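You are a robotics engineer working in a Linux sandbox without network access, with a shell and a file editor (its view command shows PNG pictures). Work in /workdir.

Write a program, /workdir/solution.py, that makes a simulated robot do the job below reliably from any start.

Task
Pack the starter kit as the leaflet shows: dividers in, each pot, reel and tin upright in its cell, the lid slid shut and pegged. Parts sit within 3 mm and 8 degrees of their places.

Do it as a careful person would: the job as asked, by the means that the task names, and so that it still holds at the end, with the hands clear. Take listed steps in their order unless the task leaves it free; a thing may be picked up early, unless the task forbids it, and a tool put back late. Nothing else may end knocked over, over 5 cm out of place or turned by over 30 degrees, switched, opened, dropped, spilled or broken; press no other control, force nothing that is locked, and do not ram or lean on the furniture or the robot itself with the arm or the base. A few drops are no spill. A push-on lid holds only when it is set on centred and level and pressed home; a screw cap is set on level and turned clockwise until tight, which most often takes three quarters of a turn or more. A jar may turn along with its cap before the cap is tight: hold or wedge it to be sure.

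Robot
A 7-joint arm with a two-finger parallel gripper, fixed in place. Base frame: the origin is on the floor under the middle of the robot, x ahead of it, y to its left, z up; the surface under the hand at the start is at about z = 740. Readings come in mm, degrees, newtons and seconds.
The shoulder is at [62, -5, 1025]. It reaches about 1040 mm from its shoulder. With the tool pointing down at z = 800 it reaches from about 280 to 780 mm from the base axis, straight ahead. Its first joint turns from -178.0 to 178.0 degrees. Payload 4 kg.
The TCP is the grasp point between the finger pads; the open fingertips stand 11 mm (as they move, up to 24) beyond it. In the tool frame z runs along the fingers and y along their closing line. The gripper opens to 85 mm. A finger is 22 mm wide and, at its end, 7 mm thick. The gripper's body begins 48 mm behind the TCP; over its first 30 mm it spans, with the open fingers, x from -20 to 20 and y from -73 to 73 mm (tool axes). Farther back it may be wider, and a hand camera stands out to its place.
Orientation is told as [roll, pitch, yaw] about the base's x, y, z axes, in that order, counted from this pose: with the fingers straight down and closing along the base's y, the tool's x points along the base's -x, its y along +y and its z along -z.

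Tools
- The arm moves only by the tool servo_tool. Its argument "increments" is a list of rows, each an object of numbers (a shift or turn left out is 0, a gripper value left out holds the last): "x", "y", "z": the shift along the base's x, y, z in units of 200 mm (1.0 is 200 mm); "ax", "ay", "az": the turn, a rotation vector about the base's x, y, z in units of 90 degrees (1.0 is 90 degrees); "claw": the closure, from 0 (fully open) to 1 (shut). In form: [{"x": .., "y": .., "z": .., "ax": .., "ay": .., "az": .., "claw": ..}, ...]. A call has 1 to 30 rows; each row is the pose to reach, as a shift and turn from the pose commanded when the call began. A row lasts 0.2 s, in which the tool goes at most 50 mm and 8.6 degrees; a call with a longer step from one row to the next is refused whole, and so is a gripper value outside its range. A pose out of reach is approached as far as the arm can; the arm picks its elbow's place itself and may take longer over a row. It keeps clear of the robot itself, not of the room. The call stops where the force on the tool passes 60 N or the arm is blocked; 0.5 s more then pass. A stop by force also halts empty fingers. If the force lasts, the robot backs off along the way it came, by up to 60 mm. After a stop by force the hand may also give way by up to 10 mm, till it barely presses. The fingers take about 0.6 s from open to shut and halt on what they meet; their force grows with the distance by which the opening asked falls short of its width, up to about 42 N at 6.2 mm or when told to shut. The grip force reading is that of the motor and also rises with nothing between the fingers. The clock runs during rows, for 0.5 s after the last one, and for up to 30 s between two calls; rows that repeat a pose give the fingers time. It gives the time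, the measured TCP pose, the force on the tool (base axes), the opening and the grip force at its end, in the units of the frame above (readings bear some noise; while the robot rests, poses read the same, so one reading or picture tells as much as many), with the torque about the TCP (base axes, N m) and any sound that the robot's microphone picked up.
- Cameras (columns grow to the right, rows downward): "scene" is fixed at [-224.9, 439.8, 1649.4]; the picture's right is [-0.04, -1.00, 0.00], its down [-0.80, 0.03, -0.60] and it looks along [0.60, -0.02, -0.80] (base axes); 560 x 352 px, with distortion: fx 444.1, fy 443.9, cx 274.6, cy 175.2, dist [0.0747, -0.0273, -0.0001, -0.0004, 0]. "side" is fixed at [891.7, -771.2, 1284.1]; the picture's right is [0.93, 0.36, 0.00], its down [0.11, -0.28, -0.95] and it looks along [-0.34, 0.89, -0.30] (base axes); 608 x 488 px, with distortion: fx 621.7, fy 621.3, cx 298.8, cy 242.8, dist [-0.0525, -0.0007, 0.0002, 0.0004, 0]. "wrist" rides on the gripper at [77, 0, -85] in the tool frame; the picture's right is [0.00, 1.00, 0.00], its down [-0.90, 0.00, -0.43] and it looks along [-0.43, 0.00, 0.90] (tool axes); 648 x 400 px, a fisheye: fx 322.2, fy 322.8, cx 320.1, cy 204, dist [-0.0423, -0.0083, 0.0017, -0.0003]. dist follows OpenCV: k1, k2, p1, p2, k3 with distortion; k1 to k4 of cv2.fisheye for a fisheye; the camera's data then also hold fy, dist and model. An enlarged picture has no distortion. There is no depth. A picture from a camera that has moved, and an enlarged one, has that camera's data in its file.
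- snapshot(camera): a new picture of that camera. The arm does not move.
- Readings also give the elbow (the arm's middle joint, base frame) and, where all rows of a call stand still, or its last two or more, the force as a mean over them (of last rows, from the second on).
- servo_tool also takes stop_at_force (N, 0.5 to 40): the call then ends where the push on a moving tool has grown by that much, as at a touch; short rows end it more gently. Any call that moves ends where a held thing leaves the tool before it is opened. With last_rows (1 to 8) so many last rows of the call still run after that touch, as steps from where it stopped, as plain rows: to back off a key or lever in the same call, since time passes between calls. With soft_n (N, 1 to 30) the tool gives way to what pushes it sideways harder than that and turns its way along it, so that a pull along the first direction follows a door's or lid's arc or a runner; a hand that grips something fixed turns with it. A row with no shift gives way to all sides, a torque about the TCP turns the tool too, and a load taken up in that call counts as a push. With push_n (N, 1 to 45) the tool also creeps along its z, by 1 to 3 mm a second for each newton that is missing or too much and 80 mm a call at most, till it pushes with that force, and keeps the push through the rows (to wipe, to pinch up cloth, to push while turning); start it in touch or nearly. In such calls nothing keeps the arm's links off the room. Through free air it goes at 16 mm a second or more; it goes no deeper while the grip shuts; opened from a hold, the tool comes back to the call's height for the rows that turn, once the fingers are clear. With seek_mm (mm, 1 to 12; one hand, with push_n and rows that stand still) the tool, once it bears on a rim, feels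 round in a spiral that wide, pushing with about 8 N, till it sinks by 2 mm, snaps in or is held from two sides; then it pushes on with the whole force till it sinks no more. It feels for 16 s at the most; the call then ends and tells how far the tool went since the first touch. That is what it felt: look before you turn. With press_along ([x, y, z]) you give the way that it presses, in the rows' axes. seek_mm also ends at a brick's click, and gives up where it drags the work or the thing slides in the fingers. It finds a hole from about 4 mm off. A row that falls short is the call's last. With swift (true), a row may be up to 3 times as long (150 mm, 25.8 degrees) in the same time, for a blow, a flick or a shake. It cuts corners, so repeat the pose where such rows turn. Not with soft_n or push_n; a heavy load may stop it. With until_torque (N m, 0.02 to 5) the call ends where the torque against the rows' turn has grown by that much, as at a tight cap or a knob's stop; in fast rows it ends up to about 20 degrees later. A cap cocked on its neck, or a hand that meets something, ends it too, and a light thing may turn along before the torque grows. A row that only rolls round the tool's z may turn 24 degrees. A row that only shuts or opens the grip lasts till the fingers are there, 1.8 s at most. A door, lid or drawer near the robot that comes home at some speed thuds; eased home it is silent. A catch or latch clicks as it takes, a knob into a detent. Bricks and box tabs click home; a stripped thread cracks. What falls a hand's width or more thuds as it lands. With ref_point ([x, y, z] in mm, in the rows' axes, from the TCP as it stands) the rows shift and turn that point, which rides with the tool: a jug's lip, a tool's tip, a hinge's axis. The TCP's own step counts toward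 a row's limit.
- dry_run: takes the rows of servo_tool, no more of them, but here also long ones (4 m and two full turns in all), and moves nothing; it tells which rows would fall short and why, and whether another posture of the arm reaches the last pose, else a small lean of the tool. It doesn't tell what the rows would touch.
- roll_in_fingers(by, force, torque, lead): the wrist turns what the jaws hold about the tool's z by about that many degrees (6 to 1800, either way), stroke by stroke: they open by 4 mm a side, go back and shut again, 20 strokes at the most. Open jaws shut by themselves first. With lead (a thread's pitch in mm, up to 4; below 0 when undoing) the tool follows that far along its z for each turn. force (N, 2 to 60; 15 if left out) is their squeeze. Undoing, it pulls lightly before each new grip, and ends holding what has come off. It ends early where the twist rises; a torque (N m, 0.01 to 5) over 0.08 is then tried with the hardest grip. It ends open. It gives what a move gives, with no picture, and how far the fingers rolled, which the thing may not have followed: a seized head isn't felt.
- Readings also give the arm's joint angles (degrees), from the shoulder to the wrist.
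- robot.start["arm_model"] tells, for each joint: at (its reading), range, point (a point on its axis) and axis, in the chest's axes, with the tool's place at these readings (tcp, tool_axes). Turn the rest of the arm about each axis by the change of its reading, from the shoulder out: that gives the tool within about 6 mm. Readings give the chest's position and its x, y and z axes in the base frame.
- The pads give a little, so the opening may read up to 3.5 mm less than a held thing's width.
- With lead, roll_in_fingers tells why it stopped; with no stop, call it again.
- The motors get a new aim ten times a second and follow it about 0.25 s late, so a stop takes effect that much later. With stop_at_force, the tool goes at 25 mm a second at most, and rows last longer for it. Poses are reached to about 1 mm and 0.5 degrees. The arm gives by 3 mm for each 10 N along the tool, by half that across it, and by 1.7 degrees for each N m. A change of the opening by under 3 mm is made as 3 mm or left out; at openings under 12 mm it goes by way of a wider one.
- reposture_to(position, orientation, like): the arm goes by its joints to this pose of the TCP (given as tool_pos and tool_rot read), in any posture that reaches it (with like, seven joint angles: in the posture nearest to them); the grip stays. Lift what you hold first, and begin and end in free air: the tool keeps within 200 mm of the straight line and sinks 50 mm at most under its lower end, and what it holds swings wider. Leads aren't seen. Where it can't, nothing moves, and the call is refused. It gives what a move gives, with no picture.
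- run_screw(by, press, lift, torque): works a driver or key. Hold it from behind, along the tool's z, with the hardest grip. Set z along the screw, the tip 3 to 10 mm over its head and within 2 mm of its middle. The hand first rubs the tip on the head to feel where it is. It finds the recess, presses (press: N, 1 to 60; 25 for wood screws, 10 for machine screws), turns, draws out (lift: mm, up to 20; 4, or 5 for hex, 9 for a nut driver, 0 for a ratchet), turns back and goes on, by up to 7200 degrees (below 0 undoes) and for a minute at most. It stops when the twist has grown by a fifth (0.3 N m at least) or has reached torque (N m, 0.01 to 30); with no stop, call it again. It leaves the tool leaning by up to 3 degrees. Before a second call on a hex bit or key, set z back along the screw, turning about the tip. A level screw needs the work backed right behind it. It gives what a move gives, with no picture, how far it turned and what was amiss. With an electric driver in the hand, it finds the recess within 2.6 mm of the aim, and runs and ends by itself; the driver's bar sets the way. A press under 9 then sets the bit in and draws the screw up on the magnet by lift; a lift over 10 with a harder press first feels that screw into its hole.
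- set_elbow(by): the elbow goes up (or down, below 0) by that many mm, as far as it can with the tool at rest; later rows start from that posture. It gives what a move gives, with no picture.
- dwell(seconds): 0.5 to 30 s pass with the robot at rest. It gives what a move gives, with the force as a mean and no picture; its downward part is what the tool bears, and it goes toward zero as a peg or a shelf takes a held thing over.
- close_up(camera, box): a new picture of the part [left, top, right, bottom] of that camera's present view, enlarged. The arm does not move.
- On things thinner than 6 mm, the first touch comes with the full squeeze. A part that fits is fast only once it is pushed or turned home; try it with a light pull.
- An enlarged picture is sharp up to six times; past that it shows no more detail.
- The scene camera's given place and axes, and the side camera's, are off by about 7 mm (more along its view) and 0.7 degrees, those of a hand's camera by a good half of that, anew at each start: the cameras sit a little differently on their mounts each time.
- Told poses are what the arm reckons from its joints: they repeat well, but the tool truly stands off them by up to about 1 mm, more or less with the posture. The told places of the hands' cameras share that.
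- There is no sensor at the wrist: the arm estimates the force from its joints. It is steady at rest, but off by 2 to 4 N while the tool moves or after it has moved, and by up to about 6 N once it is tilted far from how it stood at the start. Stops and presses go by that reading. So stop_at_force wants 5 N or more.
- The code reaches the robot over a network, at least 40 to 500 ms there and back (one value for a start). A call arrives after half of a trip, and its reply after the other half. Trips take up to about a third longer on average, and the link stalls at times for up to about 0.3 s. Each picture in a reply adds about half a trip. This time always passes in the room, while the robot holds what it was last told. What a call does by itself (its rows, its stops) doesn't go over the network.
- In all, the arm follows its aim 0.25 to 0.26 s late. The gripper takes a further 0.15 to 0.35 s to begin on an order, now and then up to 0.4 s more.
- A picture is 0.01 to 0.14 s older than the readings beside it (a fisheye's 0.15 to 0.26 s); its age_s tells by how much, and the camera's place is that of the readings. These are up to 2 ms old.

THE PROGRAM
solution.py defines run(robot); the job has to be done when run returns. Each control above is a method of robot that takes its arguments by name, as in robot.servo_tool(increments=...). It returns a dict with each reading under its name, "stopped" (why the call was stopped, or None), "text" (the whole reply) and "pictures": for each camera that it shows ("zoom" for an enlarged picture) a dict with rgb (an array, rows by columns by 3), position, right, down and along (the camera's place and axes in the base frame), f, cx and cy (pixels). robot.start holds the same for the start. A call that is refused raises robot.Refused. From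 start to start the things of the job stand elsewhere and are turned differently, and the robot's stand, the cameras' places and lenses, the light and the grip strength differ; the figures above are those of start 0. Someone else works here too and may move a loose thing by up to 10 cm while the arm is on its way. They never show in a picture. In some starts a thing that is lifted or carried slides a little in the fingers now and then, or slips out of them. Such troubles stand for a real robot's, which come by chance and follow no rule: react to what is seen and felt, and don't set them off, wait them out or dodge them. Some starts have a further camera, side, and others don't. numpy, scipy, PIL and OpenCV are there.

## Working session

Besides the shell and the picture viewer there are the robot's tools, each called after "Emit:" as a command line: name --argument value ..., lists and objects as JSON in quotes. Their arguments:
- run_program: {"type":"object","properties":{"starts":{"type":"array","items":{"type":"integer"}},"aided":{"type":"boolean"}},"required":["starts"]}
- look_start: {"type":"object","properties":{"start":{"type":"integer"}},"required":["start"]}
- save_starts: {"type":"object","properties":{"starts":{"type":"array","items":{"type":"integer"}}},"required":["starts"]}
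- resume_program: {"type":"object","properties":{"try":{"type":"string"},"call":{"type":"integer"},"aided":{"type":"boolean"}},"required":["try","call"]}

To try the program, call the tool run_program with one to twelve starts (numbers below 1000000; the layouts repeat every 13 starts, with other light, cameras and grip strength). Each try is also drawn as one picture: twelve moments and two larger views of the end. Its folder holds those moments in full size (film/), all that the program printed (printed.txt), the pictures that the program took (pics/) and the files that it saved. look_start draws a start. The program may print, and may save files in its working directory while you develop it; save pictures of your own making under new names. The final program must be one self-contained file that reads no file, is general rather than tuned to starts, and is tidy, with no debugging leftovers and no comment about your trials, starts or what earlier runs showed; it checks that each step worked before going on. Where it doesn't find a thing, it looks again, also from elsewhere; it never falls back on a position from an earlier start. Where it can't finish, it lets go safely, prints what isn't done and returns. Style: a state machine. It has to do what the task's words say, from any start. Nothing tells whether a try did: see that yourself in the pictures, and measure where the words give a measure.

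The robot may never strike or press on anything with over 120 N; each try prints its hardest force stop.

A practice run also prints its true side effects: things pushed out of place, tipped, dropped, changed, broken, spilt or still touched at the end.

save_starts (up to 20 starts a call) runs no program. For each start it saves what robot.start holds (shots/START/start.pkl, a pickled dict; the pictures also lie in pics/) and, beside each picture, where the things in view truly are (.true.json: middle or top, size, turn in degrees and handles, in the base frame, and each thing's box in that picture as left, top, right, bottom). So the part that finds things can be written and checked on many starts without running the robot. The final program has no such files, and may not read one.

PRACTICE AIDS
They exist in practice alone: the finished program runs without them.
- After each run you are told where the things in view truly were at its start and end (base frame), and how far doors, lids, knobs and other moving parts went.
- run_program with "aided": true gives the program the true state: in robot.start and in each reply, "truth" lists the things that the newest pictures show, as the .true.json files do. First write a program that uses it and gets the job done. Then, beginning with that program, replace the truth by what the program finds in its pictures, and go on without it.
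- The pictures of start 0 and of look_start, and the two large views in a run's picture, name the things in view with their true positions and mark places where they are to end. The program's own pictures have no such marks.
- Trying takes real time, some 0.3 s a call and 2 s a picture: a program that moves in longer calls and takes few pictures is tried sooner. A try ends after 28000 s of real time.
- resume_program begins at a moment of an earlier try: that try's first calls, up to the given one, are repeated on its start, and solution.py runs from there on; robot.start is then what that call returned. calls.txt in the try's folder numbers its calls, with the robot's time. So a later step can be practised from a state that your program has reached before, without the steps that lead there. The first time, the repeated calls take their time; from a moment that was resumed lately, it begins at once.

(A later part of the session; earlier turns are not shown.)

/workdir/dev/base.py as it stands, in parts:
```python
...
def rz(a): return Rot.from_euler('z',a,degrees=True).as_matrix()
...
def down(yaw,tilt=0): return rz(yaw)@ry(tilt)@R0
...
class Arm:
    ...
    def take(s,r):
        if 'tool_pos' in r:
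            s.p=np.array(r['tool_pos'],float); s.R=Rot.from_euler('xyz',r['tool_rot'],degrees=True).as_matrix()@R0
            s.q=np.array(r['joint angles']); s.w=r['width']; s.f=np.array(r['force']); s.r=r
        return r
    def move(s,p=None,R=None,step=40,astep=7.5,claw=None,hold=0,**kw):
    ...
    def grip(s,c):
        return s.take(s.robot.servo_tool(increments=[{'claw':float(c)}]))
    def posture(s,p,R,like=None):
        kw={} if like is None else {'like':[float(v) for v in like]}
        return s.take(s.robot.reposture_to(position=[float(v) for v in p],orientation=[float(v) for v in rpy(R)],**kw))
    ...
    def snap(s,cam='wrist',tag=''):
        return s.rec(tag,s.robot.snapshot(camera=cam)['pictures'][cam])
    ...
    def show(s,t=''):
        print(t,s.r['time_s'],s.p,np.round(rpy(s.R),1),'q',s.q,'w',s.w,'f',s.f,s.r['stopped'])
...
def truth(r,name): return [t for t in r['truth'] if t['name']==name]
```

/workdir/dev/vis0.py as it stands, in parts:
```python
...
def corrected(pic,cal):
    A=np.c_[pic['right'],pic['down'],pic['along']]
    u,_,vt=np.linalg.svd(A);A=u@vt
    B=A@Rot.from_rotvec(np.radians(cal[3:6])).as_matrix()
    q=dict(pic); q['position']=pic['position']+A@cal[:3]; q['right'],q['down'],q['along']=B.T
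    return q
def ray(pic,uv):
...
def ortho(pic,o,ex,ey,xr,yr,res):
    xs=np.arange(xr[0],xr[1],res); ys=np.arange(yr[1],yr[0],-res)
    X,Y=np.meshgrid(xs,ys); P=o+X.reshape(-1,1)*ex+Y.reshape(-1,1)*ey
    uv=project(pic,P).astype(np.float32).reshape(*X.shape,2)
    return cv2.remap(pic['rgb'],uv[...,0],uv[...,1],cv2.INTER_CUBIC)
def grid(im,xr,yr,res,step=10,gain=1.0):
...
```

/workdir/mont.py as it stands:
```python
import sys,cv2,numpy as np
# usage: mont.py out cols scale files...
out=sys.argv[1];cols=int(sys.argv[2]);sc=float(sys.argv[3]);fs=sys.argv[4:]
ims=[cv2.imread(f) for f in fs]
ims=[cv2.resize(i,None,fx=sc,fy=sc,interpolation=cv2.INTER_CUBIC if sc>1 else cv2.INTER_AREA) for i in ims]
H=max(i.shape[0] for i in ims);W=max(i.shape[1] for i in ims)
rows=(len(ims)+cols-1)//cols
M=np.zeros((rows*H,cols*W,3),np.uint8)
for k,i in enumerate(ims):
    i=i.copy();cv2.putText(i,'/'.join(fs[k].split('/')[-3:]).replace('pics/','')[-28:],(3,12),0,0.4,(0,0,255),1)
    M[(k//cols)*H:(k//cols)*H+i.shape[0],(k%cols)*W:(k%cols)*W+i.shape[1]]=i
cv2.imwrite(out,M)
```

```bash
cd /workdir; head -37 runs/005_start5/printed.txt; python3 - <<'EOF'
import pickle,cv2,numpy as np
L=pickle.load(open('runs/005_start5/log.pkl','rb'))
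for i,l in enumerate(L):
    print(i,l['tag'],l['pic']['rgb'].shape[:2],l['pic']['f'],end='; ')
    cv2.imwrite(f'v/l{i}.png',(255*(l['pic']['rgb'][:,:,::-1]/255.)**0.7).astype(np.uint8))
EOF
python3 mont.py v/m.png 3 1 v/l1.png v/l3.png v/l7.png v/l9.png v/l10.png v/l4.png
```

```text
post 8.2 [462.9 376.4 900.2] [   0.1   -0.2 -136.7] q [43.7 39.9  1.3 76.2 -0.8 64.2  1. ] w 85.2 f [-0.3  0.  -0.9] None
zero 9.2 [462.8 376.3 900.4] [   0.1   -0.2 -136.7] [-0.2 -0.1 -0.9]
zero 10.3 [462.8 376.3 900.3] [   0.1   -0.2 -136.7] [-0.2  0.  -0.6]
zero 11.3 [462.8 376.3 900.3] [   0.1   -0.2 -136.7] [-0.3  0.  -0.9]
x+.3 12.3 [462.8 376.3 900.3] [   0.1   -0.2 -136.7] [-0.1 -0.2 -0.9]
x+.3 13.4 [463.9 376.  900.3] [   0.    -0.2 -136.7] [-0.1  0.1 -1. ]
x+.3 14.5 [463.9 376.  900.2] [   0.1   -0.2 -136.7] [-0.2 -0.1 -1.3]
x+.3 15.5 [463.8 376.  900.2] [   0.1   -0.2 -136.7] [-0.2 -0.1 -1.1]
x+.3 16.5 [464.8 375.7 900.3] [   0.1   -0.2 -136.7] [-0.3 -0.1 -1.2]
x+.3 17.6 [464.7 375.7 900.1] [   0.1   -0.2 -136.7] [-0.5 -0.1 -1.2]
x-.3 18.6 [464.7 375.7 900.1] [   0.1   -0.2 -136.7] [-0.6 -0.1 -1.3]
x-.3 19.6 [464.7 375.7 900.1] [   0.1   -0.2 -136.7] [-0.4 -0.1 -1.3]
x-.3 20.7 [463.7 376.2 900.3] [   0.1   -0.2 -136.7] [-0.3 -0.4 -0.7]
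x-.3 21.8 [463.8 376.2 900.3] [   0.1   -0.2 -136.7] [-0.2 -0.2 -0.6]
x-.3 22.9 [463.8 376.1 900.3] [   0.1   -0.2 -136.7] [-0.4 -0.5 -1.1]
x-.3 23.9 [462.5 376.2 900. ] [   0.1   -0.2 -136.7] [-0.5 -0.3 -1.1]
z-2 24.9 [463.  376.4 897.8] [   0.1   -0.2 -136.7] [-0.8 -0.1 -0.4]
z-2 26.0 [462.9 376.1 895.8] [   0.1   -0.2 -136.7] [-0.5 -0.5 -0.5]
z-2 27.1 [463.  376.4 893.9] [   0.1   -0.2 -136.7] [-1.1 -0.4 -0.5]
z-2 28.1 [462.9 375.7 891.8] [   0.1   -0.2 -136.7] [-1.  -0.2 -0.3]
z-2 29.2 [462.9 375.5 889.4] [   0.1   -0.2 -136.7] [-1.4 -0.8  0. ]
z-2 30.2 [463.1 375.9 888.2] [   0.1   -0.2 -136.7] [-0.9 -0.9  0.1]
az+.2 31.2 [463.1 375.8 887.7] [   0.1   -0.2 -136.7] [-0.8 -1.   0. ]
az+.2 32.3 [463.1 375.8 887.7] [   0.1   -0.2 -136.7] [-0.8 -1.2 -0.1]
az+.2 33.3 [463.1 375.8 887.7] [   0.1   -0.2 -136.2] [-0.8 -0.9 -0.4]
az+.2 34.4 [463.1 375.9 887.7] [   0.1   -0.2 -136.2] [-0.7 -0.9 -0.3]
z-10 slow 37.2 [463.2 376.  878. ] [   0.1   -0.2 -136.2] [-0.3 -0.2 -0.6]
z-10 slow 40.1 [462.9 375.8 867.4] [   0.1   -0.2 -136.2] [-0.3 -0.3 -0.3]
z-10 slow 43.0 [463.1 375.9 857.8] [   0.    -0.2 -136.2] [-0.3 -1.2  0.1]
z-10 slow 45.8 [463.1 375.7 847.9] [   0.    -0.2 -136.2] [-1.1 -0.4  1.1]
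dwell 47.7 [463.2 375.8 848. ] [   0.    -0.2 -136.2] [-1.2 -0.4  1.1]
dwell 49.5 [463.2 375.8 848. ] [   0.    -0.2 -136.2] [-1.2 -0.3  1.1]
z+10 50.9 [463.3 376.1 858.2] [   0.    -0.2 -136.2] [0.  0.5 0.5]
z+10 52.4 [462.6 375.7 868. ] [   0.1   -0.2 -136.2] [0.3 0.9 0.3]
z+10 53.8 [462.7 376.4 878.3] [   0.1   -0.2 -136.2] [-0.4  0.8 -0.2]
z+10 55.2 [462.9 376.2 888.7] [   0.1   -0.2 -136.2] [-0.5  0.6 -0.2]
side [ 552.9 -606.  1315. ] 95.23545137875949
0  (488, 608) 466.7; 1 fing0 (486, 608) 2498.8; 2 fing0 (400, 648) 322.2; 3 fing0.55 (486, 608) 2498.8; 4 fing0.55 (400, 648) 322.2; 5 fing0.8 (486, 608) 2498.8; 6 fing0.8 (400, 648) 322.2; 7 fing1 (486, 608) 2498.8; 8 fing1 (400, 648) 322.2; 9 fingside (486, 608) 2501.2; 10 fingside (486, 608) 1591.4; 11 short divider (400, 648) 322.2; 12 short divider (648, 648) 862.3; 13 short divider (400, 648) 322.2; 14 short divider (648, 648) 859.3; 15 long divider (400, 648) 322.2; 16 long divider (648, 648) 631.2; 17 peg block (400, 648) 322.2; 18 peg block (648, 648) 1682.6; 19 sliding lid (400, 648) 322.2; 20 sliding lid (648, 648) 441.8; 21 sliding lid (400, 648) 322.2; 22 sliding lid (648, 648) 256.0; 23 locking peg (400, 648) 322.2; 24 locking peg (648, 648) 2417.3; 25 locking peg (400, 648) 322.2; 26 locking peg (648, 648) 2417.3; 27 purple bead pot (400, 648) 322.2; 28 purple bead pot (648, 648) 1223.0; 29 clasp tin (400, 648) 322.2; 30 clasp tin (648, 648) 1224.0; 31 blue thread reel (400, 648) 322.2; 32 blue thread reel (648, 648) 1225.0; 33 white thread reel (400, 648) 322.2; 34 white thread reel (648, 648) 1223.0; 
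```

View /workdir/v/m.png

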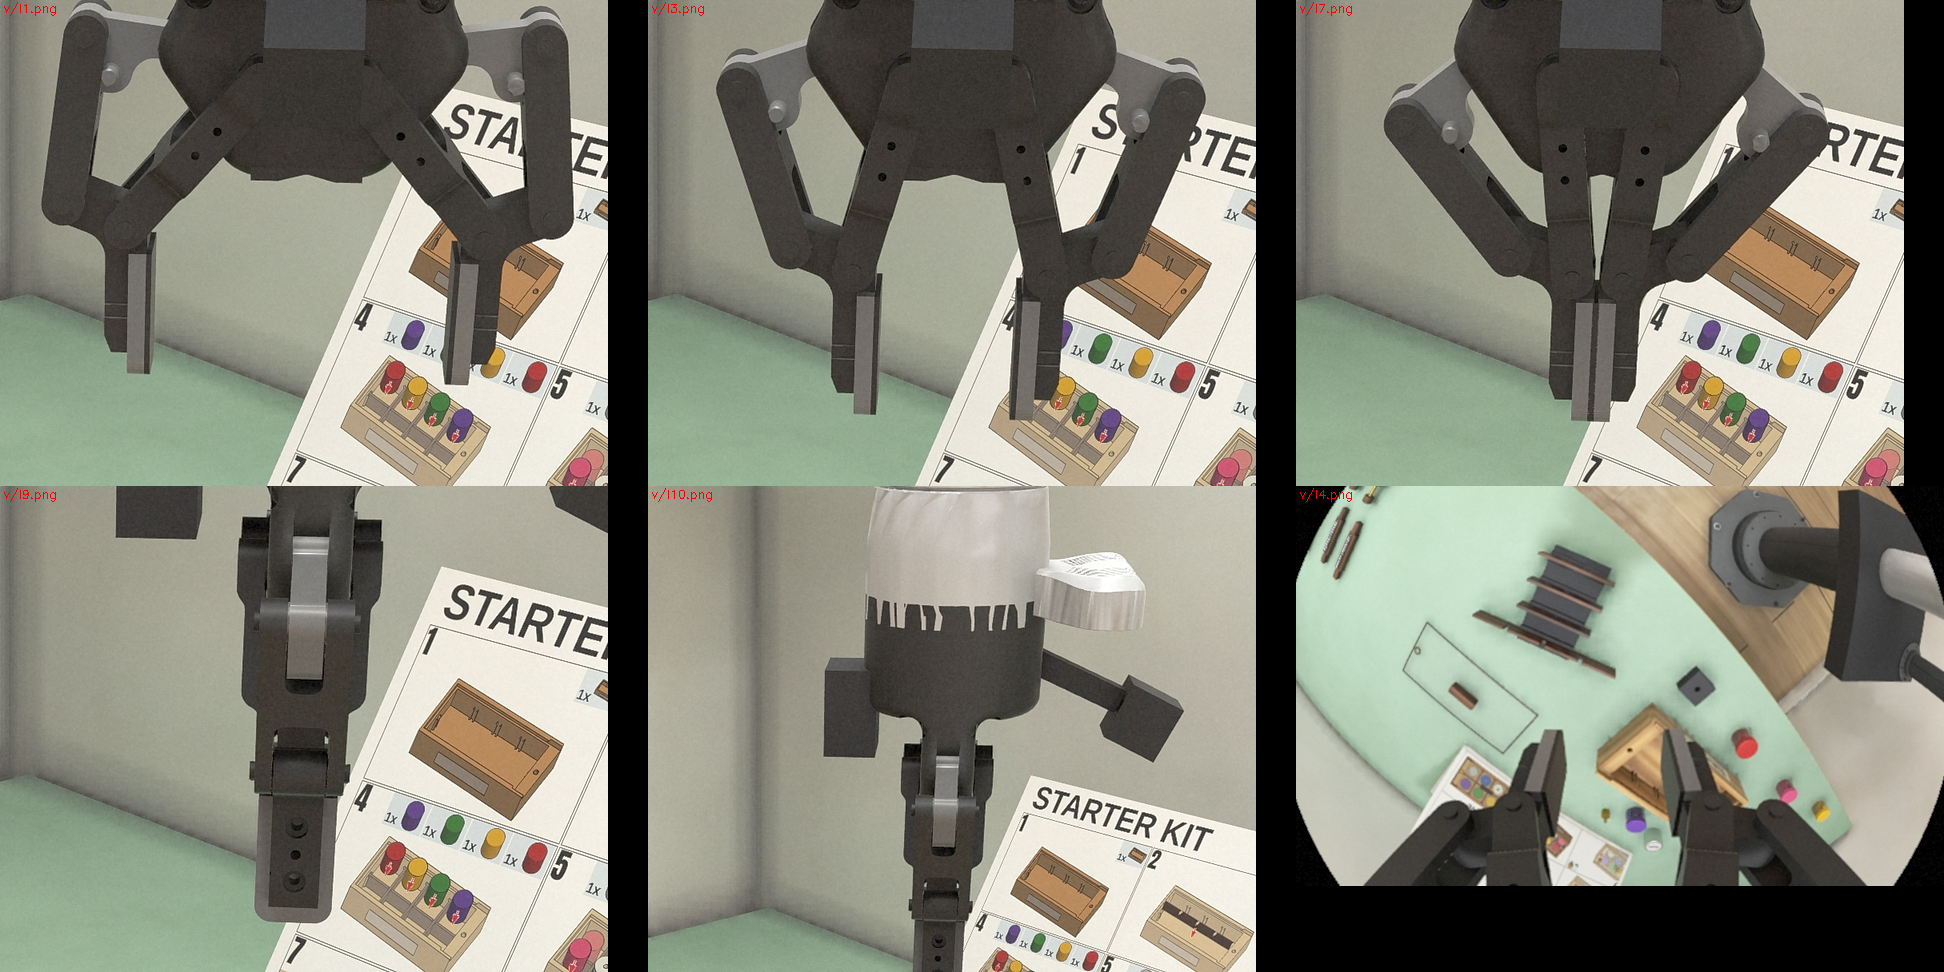

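```bash
cd /workdir; python3 mont.py v/m.png 4 0.75 v/l12.png v/l14.png v/l16.png v/l18.png v/l20.png v/l24.png v/l26.png v/l28.png v/l30.png v/l32.png v/l34.png v/l21.png
```

```text
(no output)
```

View /workdir/v/m.png

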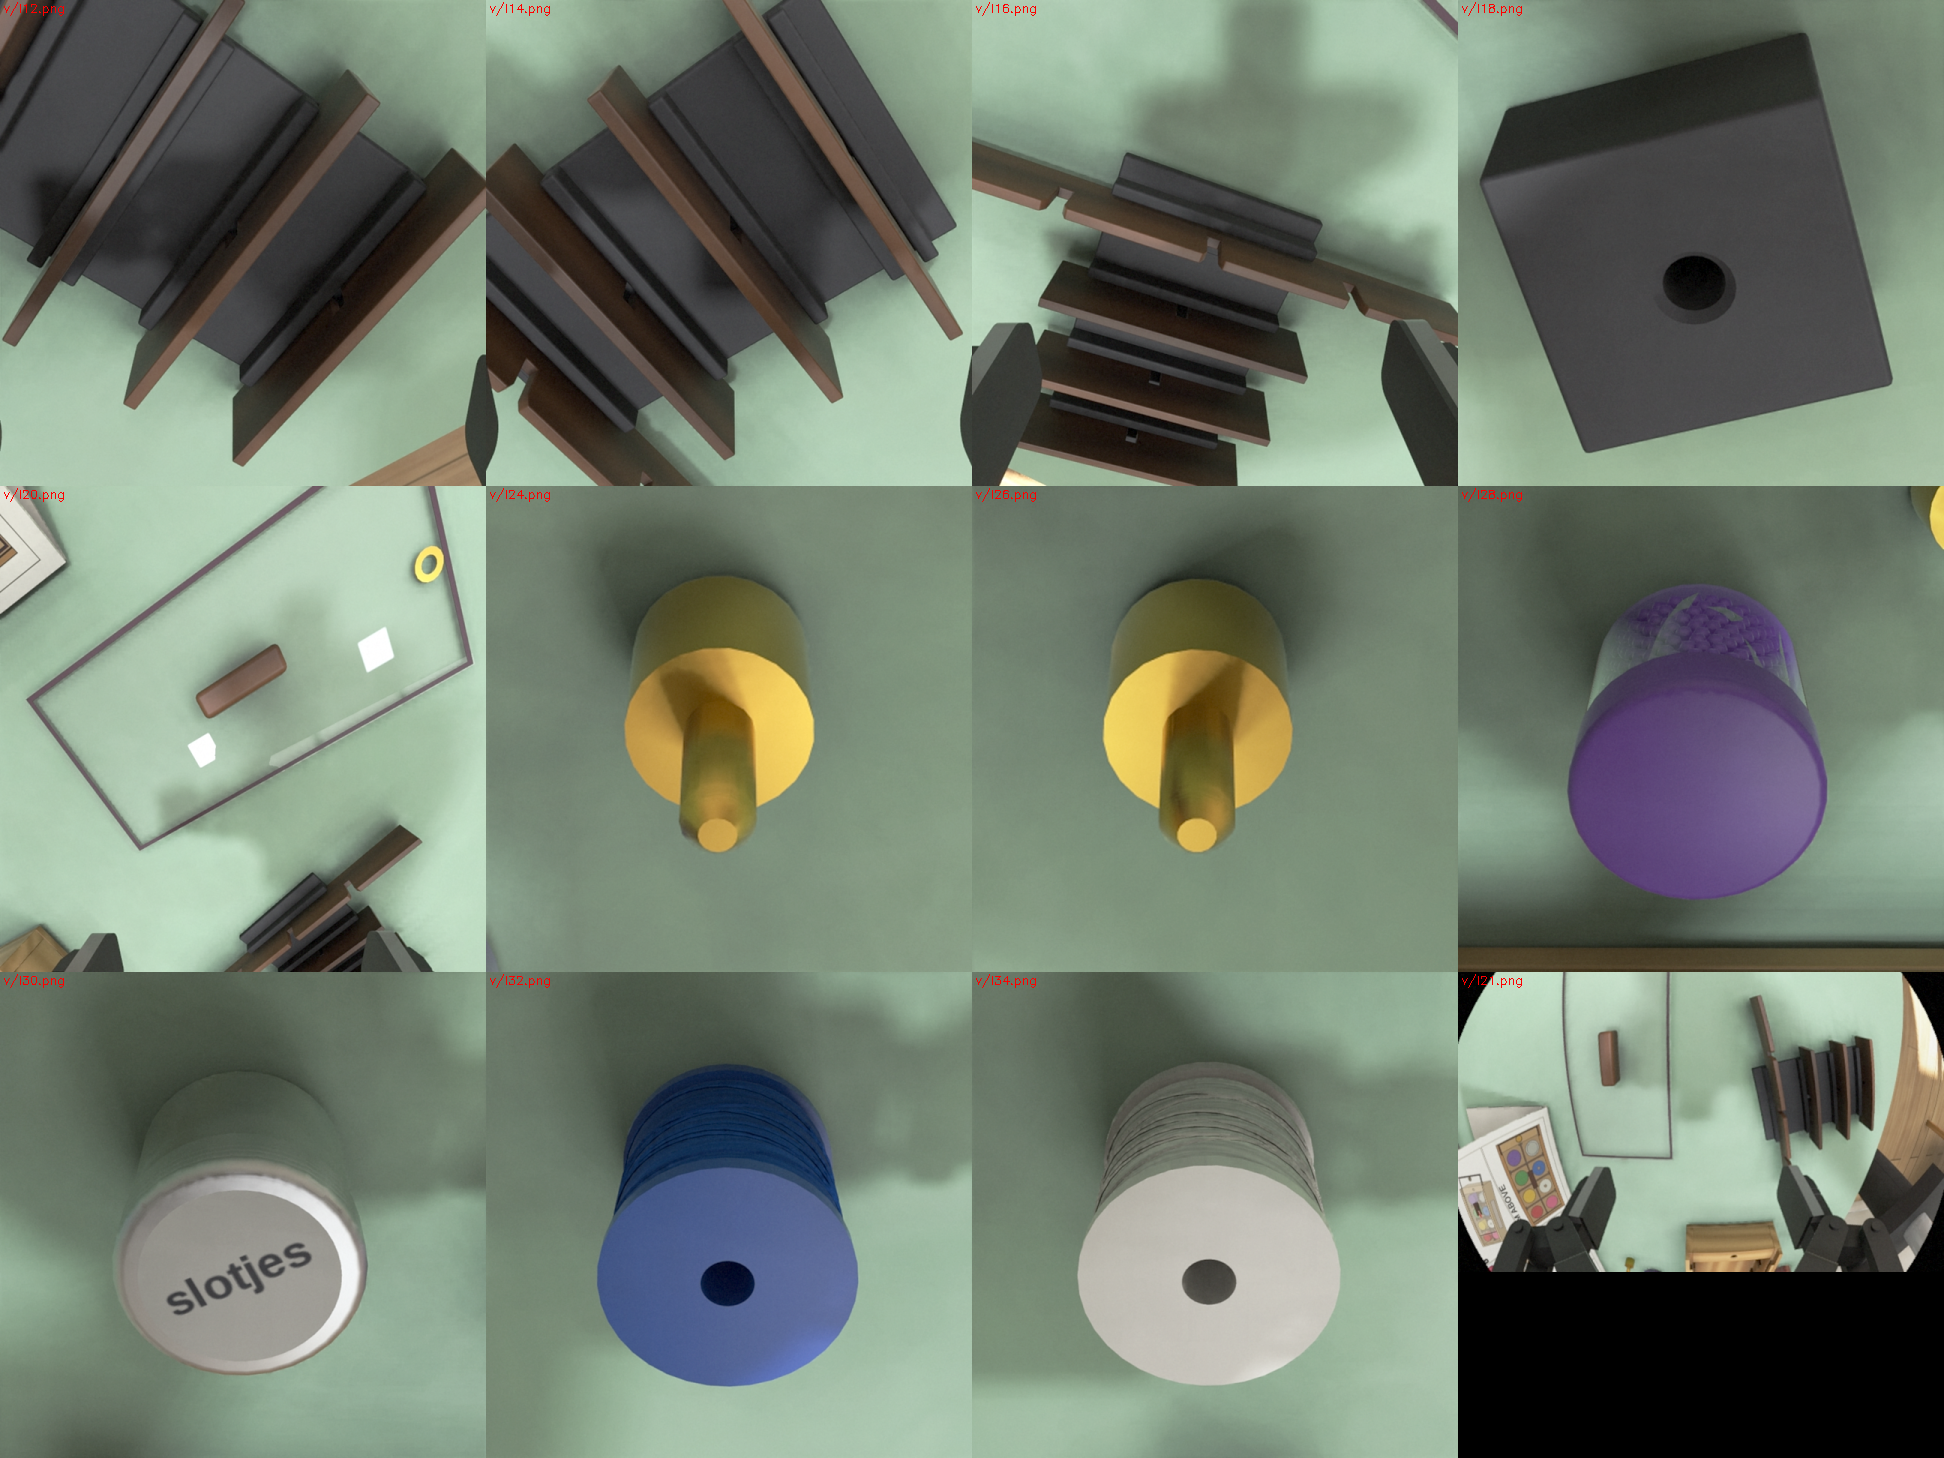

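```bash
cd /workdir; cat > dev/g3.py <<'EOF'
exec(open('/workdir/dev/vis0.py').read())
np.set_printoptions(suppress=True,precision=2)
L=pickle.load(open('runs/005_start5/log.pkl','rb'))
x=np.load('v/x5.npy')
def ov(i,o,yaw,o2,ex,ey,xr,yr,res,gain=1.3):
    R=rz(yaw);o=np.array([o[0],o[1],740.])
    p=corrected(L[i]['pic'],x[:6]); print(i,np.round(R.T@(p['position']-o),1))
    return grid(ortho(p,o+R@o2,R@ex,R@ey,xr,yr,res),xr,yr,res,gain=gain)
X,Y,Z=np.eye(3)
a=ov(20,(799,229),-44,4*Z,X,Y,(-130,130),(-65,65),0.2,1)
b=ov(16,(655,149),-27,2*Y,X,Z,(-130,130),(-5,45),0.2,2)
c=ov(20,(799,229),-44,24*Z,X,Y,(-40,40),(-25,25),0.2,1)
d=ov(24,(583,482),-137.3+90,0*Z,X,Z,(-20,20),(-10,40),0.2,1)
e=ov(14,(623,84),-27,-2*Y,X,Z,(-70,70),(-5,45),0.2,2)
cv2.imwrite('v/m.png',np.vstack([a,b,np.hstack([c,d,e])]))
# peg: triangulate
def hit(i,uv,z):
    p=corrected(L[i]['pic'],x[:6]); d=ray(p,[uv])[0]; return p['position']+d*(740+z-p['position'][2])/d[2]
for z in [12,13,14,15,16]:
    print(z,hit(24,((719.5-486)/.75,(729-486)/.75),z),hit(26,((1198-972)/.75,(731-486)/.75),z), np.linalg.norm(hit(24,((625-486)/.75,(729-486)/.75),z)-hit(24,((814-486)/.75,(729-486)/.75),z)))
for z in [31,32,33]:
    print(z,hit(24,((717.5-486)/.75,(835-486)/.75),z),hit(26,((1197-972)/.75,(835-486)/.75),z))
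EOF
python3 dev/g3.py
```

```text
20 [ -6.4 -12.1 221.9]
16 [-26.6  71.8 172.6]
20 [ -6.4 -12.1 221.9]
24 [  1.8  77.3 150.4]
14 [ 63.  -44.1 171.8]
12 [581.93 480.83 752.  ] [583.52 480.34 752.  ] 16.576093218598853
13 [582.35 481.2  753.  ] [583.23 480.82 753.  ] 16.45632875147528
14 [582.78 481.58 754.  ] [582.94 481.29 754.  ] 16.336564284351663
15 [583.21 481.96 755.  ] [582.64 481.76 755.  ] 16.21679981722809
16 [583.63 482.34 756.  ] [582.35 482.24 756.  ] 16.097035350104473
31 [582.87 481.77 771.  ] [582.8  481.44 771.  ]
32 [583.36 482.2  772.  ] [582.47 481.98 772.  ]
33 [583.84 482.63 773.  ] [582.13 482.52 773.  ]
```

View /workdir/v/m.png

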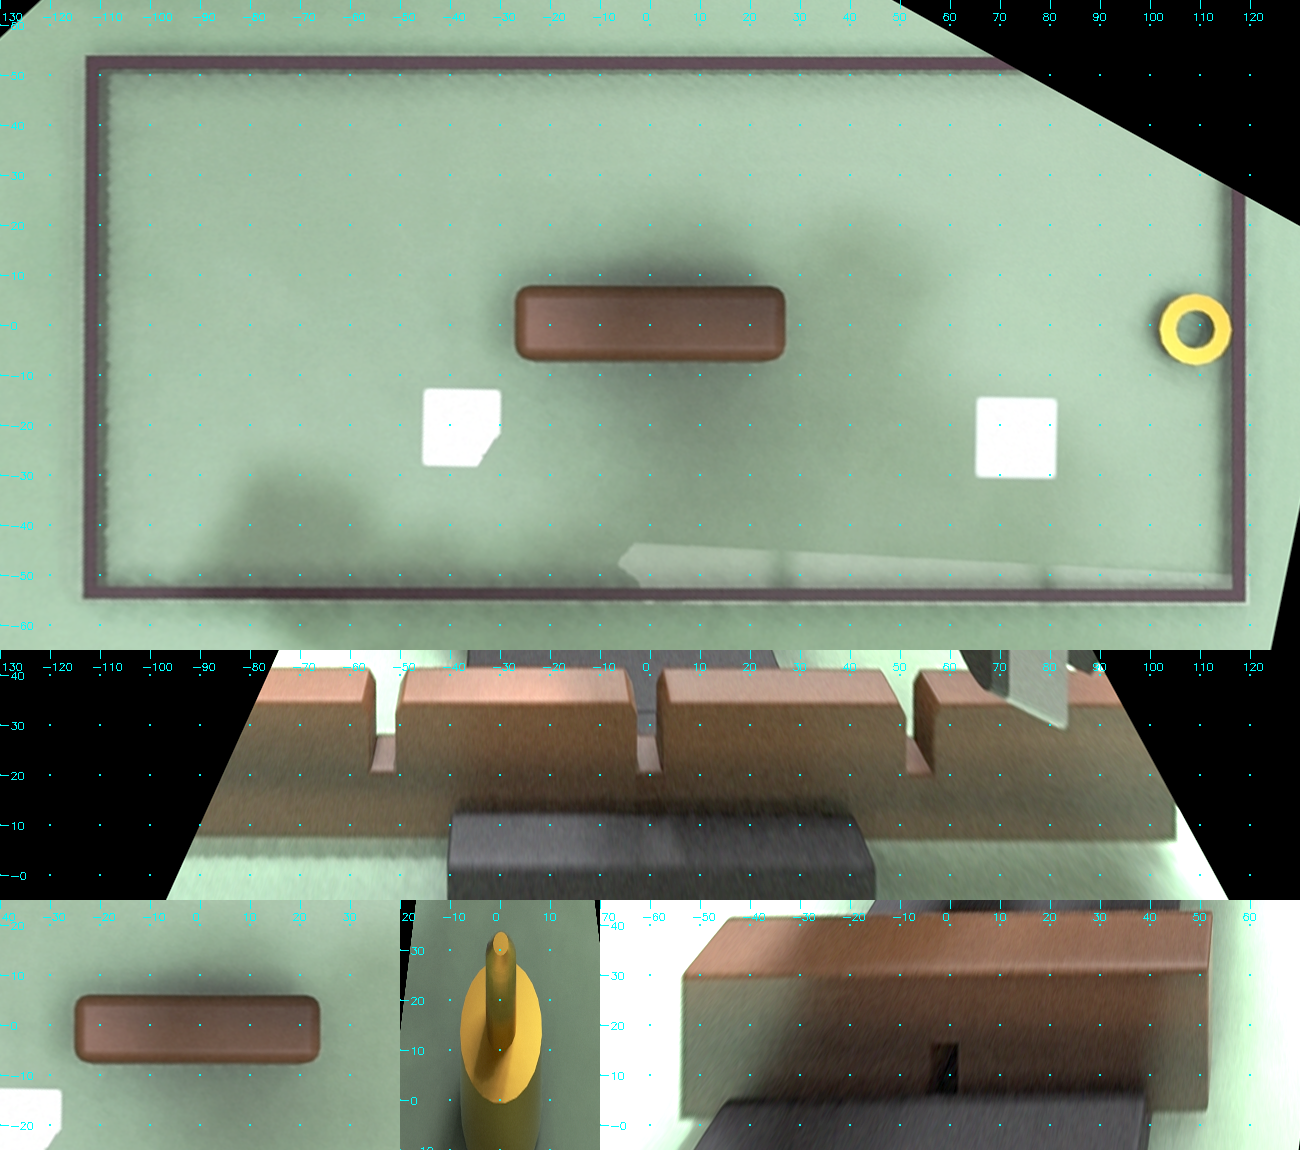

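```bash
cd /workdir; cat > dev/e3.py <<'EOF'
np.set_printoptions(suppress=True,precision=2,linewidth=200)
def run(robot):
    a=Arm(robot); S=robot.start; t0=time.time()
    def azim(p): return np.degrees(np.arctan2(p[1],p[0]-62))
    P=np.array([445,219,850.]); az=azim(P)
    a.posture(P,down(-135),like=[az,20,0,80,0,80,0]); a.grip(1)
    R=down(-135); ey=R[:,1]
    for off in [0,28.5,30,32,34,36,38]:
        Q=np.array([445.5,219.2,792.])+ey*off
        a.move(Q,R); r=a.move(Q-[0,0,26],R,step=1,stop_at_force=6)
        print(off,((a.p-[445.5,219.2,0])@ey).round(1),a.p[2],a.f,r['stopped']); a.move(Q,R)
    print(r['text'])
    a.move(P,R); a.snap(); print(truth(a.robot.snapshot(camera='scene'),'peg block'))
    c=np.array([462.83,375.7,740]); Rb=rz(-44.28); R=down(-44.28-180); 
    for off in [5,8.5,12,15,17,19,22]:
        Q=c+Rb@[30,-61-off,63+30]
        a.move([a.p[0],a.p[1],850]);a.move([Q[0],Q[1],850],R)
        a.move(Q,R); r=a.move(Q-[0,0,50],R,step=2,stop_at_force=6)
        print('box',off,(Rb.T@(a.p-c)).round(1),a.f,r['stopped'],[(t['centre'],t['yaw']) for t in truth(r,'kit box')]); a.move(Q,R)
    a.move([a.p[0],a.p[1],860]); a.grip(0.6)
    Q=c+Rb@[0,-56.5,120]; a.move(Q,R); a.move(Q-[0,0,60],R,step=10); a.show('pre'); a.grip(1); a.show('grip'); print(a.r['grip_force'])
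    a.take(robot.dwell(seconds=1)); f0=a.f.copy()
    for k in range(3):
        a.move(a.p+Rb@[0,3,0],R,step=1); a.show('drag'); print(a.r['moment'])
    a.move(a.p+[0,0,60],R,step=5); a.take(robot.dwell(seconds=1)); a.show('lift'); print(a.r['moment'],truth(a.robot.snapshot(camera='scene'),'kit box'))
    a.move(a.p+[70,-70,0],R,step=10); a.move(a.p,rz(-38)@R,astep=3); a.move(a.p+[-25,40,0],step=10)
    print(truth(a.robot.snapshot(camera='scene'),'kit box'))
    a.move(a.p-[0,0,60],step=4,stop_at_force=10); a.show('set'); a.grip(0.6); a.move(a.p+[0,0,100])
    a.snap('scene'); print('real',time.time()-t0)
EOF
cat dev/base.py dev/e3.py > solution.py
```

```text
(no output)
```

Emit:
run_program --starts '[5]' --aided true

```text
start 5: the program ran to its end; ended at 166 s after 81 calls; force stops 0; side effects: none; picture: runs/006_start5/film.png
truly, at the start (base frame, mm): kit box middle [463.0, 376.0, 771.0], turned -44.0 degrees; long divider middle [655.0, 149.0, 759.0], turned -27.0 degrees; short divider middle [606.0, 52.0, 759.0], turned -27.0 degrees; short divider middle [623.0, 84.0, 759.0], turned -27.0 degrees; short divider middle [639.0, 116.0, 759.0], turned -27.0 degrees; red bead pot middle [354.0, 317.0, 760.0], turned 62.0 degrees; yellow bead pot middle [93.0, 534.0, 760.0], turned -5.0 degrees; green bead pot middle [162.0, 573.0, 760.0], turned 152.0 degrees; purple bead pot middle [527.0, 487.0, 760.0], turned -47.0 degrees; pink bead pot middle [227.0, 445.0, 760.0], turned 23.0 degrees; white thread reel middle [248.0, 537.0, 760.0], turned 37.0 degrees; blue thread reel middle [397.0, 638.0, 760.0], turned -27.0 degrees; clasp tin middle [490.0, 556.0, 759.0], turned -12.0 degrees; sliding lid middle [799.0, 229.0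, 752.0], turned -44.0 degrees; locking peg middle [583.0, 482.0, 756.0], turned -159.0 degrees; peg block middle [445.0, 219.0, 751.0], turned -45.0 degrees
truly, at the end (base frame, mm): kit box middle [530.0, 319.0, 771.0], turned -82.0 degrees; long divider middle [655.0, 149.0, 759.0], turned -27.0 degrees; short divider middle [606.0, 52.0, 759.0], turned -27.0 degrees; short divider middle [623.0, 84.0, 759.0], turned -27.0 degrees; short divider middle [639.0, 116.0, 759.0], turned -27.0 degrees; red bead pot middle [354.0, 317.0, 760.0], turned 62.0 degrees; yellow bead pot middle [93.0, 534.0, 760.0], turned -5.0 degrees; green bead pot middle [162.0, 573.0, 760.0], turned 152.0 degrees; purple bead pot middle [527.0, 487.0, 760.0], turned -47.0 degrees; pink bead pot middle [227.0, 445.0, 760.0], turned 23.0 degrees; white thread reel middle [248.0, 537.0, 760.0], turned 37.0 degrees; blue thread reel middle [397.0, 638.0, 760.0], turned -27.0 degrees; clasp tin middle [490.0, 556.0, 759.0], turned -12.0 degrees; sliding lid middle [799.0, 229.0, 752.0], turned -44.0 degrees; locking peg middle [583.0, 482.0, 756.0], turned -159.0 degrees; peg block middle [445.0, 220.0, 751.0], turned -45.0 degrees
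 the tool changed by as much as was asked; the commanded pose now lies on the row's line, as far along as the tool got [([463.0, 376.0, 771.0], -44.0)]
box 8.5 [ 29.7 -69.7  80.9] [-0.8 -0.3  1.2] stopped in row 9: the force on the tool changed by as much as was asked; the commanded pose now lies on the row's line, as far along as the tool got [([463.0, 376.0, 771.0], -44.0)]
box 12 [ 29.6 -72.9  49.7] [-0.6  0.4  0.4] stopped in row 25: the force on the tool changed by as much as was asked; the commanded pose now lies on the row's line, as far along as the tool got [([464.0, 377.0, 771.0], -44.0)]
box 15 [ 30.2 -76.   47. ] [-0.8 -0.9  1.2] stopped in row 25: the force on the tool changed by as much as was asked; the commanded pose now lies on the row's line, as far along as the tool got [([464.0, 377.0, 771.0], -44.0)]
box 17 [ 30.  -78.3  45.9] [-0.8 -1.1  0.6] stopped in row 26: the force on the tool changed by as much as was asked; the commanded pose now lies on the row's line, as far along as the tool got [([464.0, 377.0, 771.0], -44.0)]
box 19 [ 29.7 -80.   44.7] [-1.4 -1.5  3. ] None [([464.0, 377.0, 771.0], -44.0)]
box 22 [ 30.4 -83.2  43.8] [ 0.7 -0.7 -0.2] None [([464.0, 377.0, 771.0], -44.0)]
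pre 136.3 [423.9 335.4 799.6] [  0.1  -0.2 135.6] q [ 42.8  41.8   0.6  95.1  -0.8  43.2 -86.1] w 34.0 f [-0.1  0.1 -0.8] None
grip 137.8 [423.5 336.1 801. ] [ -0.2   0.2 136. ] q [ 43.2  41.6   0.8  95.3  -0.5  43.  -86.2] w 8.8 f [0.4 1.3 1.9] None
44.1
drag 141.1 [423.2 335.6 801. ] [  0.    0.1 136. ] q [ 43.2  41.6   0.8  95.2  -0.5  43.2 -86.2] w 8.8 f [-2.8 -1.8  4.2] None
[0.18, -0.11, 0.29]
drag 142.5 [424.8 337.4 800.6] [  0.1   0.  135.4] q [ 43.2  41.9   0.9  94.5  -0.8  43.7 -86.6] w 8.8 f [-3.8 -2.8  4.4] None
[0.32, 0.09, 0.3]
drag 144.0 [427.7 339.2 800.7] [  0.2  -0.2 135.2] q [ 42.9  42.2   0.8  93.8  -1.   44.2 -86.4] w 8.8 f [-4.  -3.2  3.9] None
[0.17, -0.06, 0.12]
lift 149.1 [429.1 341.3 859.6] [ -0.3   0.2 136.2] q [ 43.4  36.9   1.1  90.8  -0.6  52.  -85.9] w 8.8 f [ 0.9  0.6 -4.5] None
[-0.17, 0.36, -0.11] [{'name': 'kit box', 'centre': [468.0, 382.0, 830.0], 'size': [243.0, 122.0, 63.0], 'yaw': -44.0, 'tilt': 0, 'foot_top_z': [798.0, 863.0]}]
[{'name': 'kit box', 'centre': [530.0, 319.0, 831.0], 'size': [243.0, 122.0, 63.0], 'yaw': -82.0, 'tilt': 0, 'foot_top_z': [799.0, 862.0]}]
set 162.1 [474.1 311.7 800.8] [-0.3  0.  97.6] q [  42.8   43.8    9.7   90.6   -9.2   46.2 -111.7] w 8.8 f [ 0.9 -1.5 -2.9] None
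real 70.76334428787231
```

```bash
cd /workdir; cat $(ls -d runs/* | tail -1)/printed.txt | head -30
```

```text
0 0.6 785.9 [-0.9 -1.   0.7] stopped in row 9: the force on the tool changed by as much as was asked; the commanded pose now lies on the row's line, as far along as the tool got
28.5 28.6 780.2 [-0.3  1.9  1.6] stopped in row 17: the force on the tool changed by as much as was asked; the commanded pose now lies on the row's line, as far along as the tool got
30 30.5 779.9 [-0.8  0.8  2.5] stopped in row 17: the force on the tool changed by as much as was asked; the commanded pose now lies on the row's line, as far along as the tool got
32 32.0 765.4 [ 0.  -0.4  1.1] None
34 34.6 766.1 [-0.7 -1.3  0.3] None
36 36.8 766.4 [-0.5 -0.3  1.1] None
38 37.8 765.4 [-1.1 -0.3 -0.9] None
time_s: 59.6
tool_pos: [472.0, 192.2, 765.4]
tool_rot: [0.3, -0.2, -135.0]
force: [-1.1, -0.3, -0.9]
moment: [-0.02, -0.04, 0.13]
width: 0.0
grip_force: 35.7
joint angles: [11.0, 44.6, -21.6, 103.8, 26.3, 36.7, -3.3]
elbow: [350.1, 50.2, 1326.1]
joints allow a turn about the tool's z of: [250.0, -210.0]
chest position: [0.0, 0.0, 1024.7]
chest axes: [[1.0, 0.0, 0.0], [0.0, 1.0, 0.0], [0.0, 0.0, 1.0]]
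[{'name': 'peg block', 'centre': [445.0, 220.0, 751.0], 'size': [40.0, 40.0, 22.0], 'yaw': -45.0, 'tilt': 0, 'foot_top_z': [740.0, 762.0]}]
box 5 [ 30.4 -66.2  86. ] [-0.6 -1.5  0.8] stopped in row 7: the force on the tool changed by as much as was asked; the commanded pose now lies on the row's line, as far along as the tool got [([463.0, 376.0, 771.0], -44.0)]
box 8.5 [ 29.7 -69.7  80.9] [-0.8 -0.3  1.2] stopped in row 9: the force on the tool changed by as much as was asked; the commanded pose now lies on the row's line, as far along as the tool got [([463.0, 376.0, 771.0], -44.0)]
box 12 [ 29.6 -72.9  49.7] [-0.6  0.4  0.4] stopped in row 25: the force on the tool changed by as much as was asked; the commanded pose now lies on the row's line, as far along as the tool got [([464.0, 377.0, 771.0], -44.0)]
box 15 [ 30.2 -76.   47. ] [-0.8 -0.9  1.2] stopped in row 25: the force on the tool changed by as much as was asked; the commanded pose now lies on the row's line, as far along as the tool got [([464.0, 377.0, 771.0], -44.0)]
box 17 [ 30.  -78.3  45.9] [-0.8 -1.1  0.6] stopped in row 26: the force on the tool changed by as much as was asked; the commanded pose now lies on the row's line, as far along as the tool got [([464.0, 377.0, 771.0], -44.0)]
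box 19 [ 29.7 -80.   44.7] [-1.4 -1.5  3. ] None [([464.0, 377.0, 771.0], -44.0)]
box 22 [ 30.4 -83.2  43.8] [ 0.7 -0.7 -0.2] None [([464.0, 377.0, 771.0], -44.0)]
pre 136.3 [423.9 335.4 799.6] [  0.1  -0.2 135.6] q [ 42.8  41.8   0.6  95.1  -0.8  43.2 -86.1] w 34.0 f [-0.1  0.1 -0.8] None
grip 137.8 [423.5 336.1 801. ] [ -0.2   0.2 136. ] q [ 43.2  41.6   0.8  95.3  -0.5  43.  -86.2] w 8.8 f [0.4 1.3 1.9] None
44.1
```

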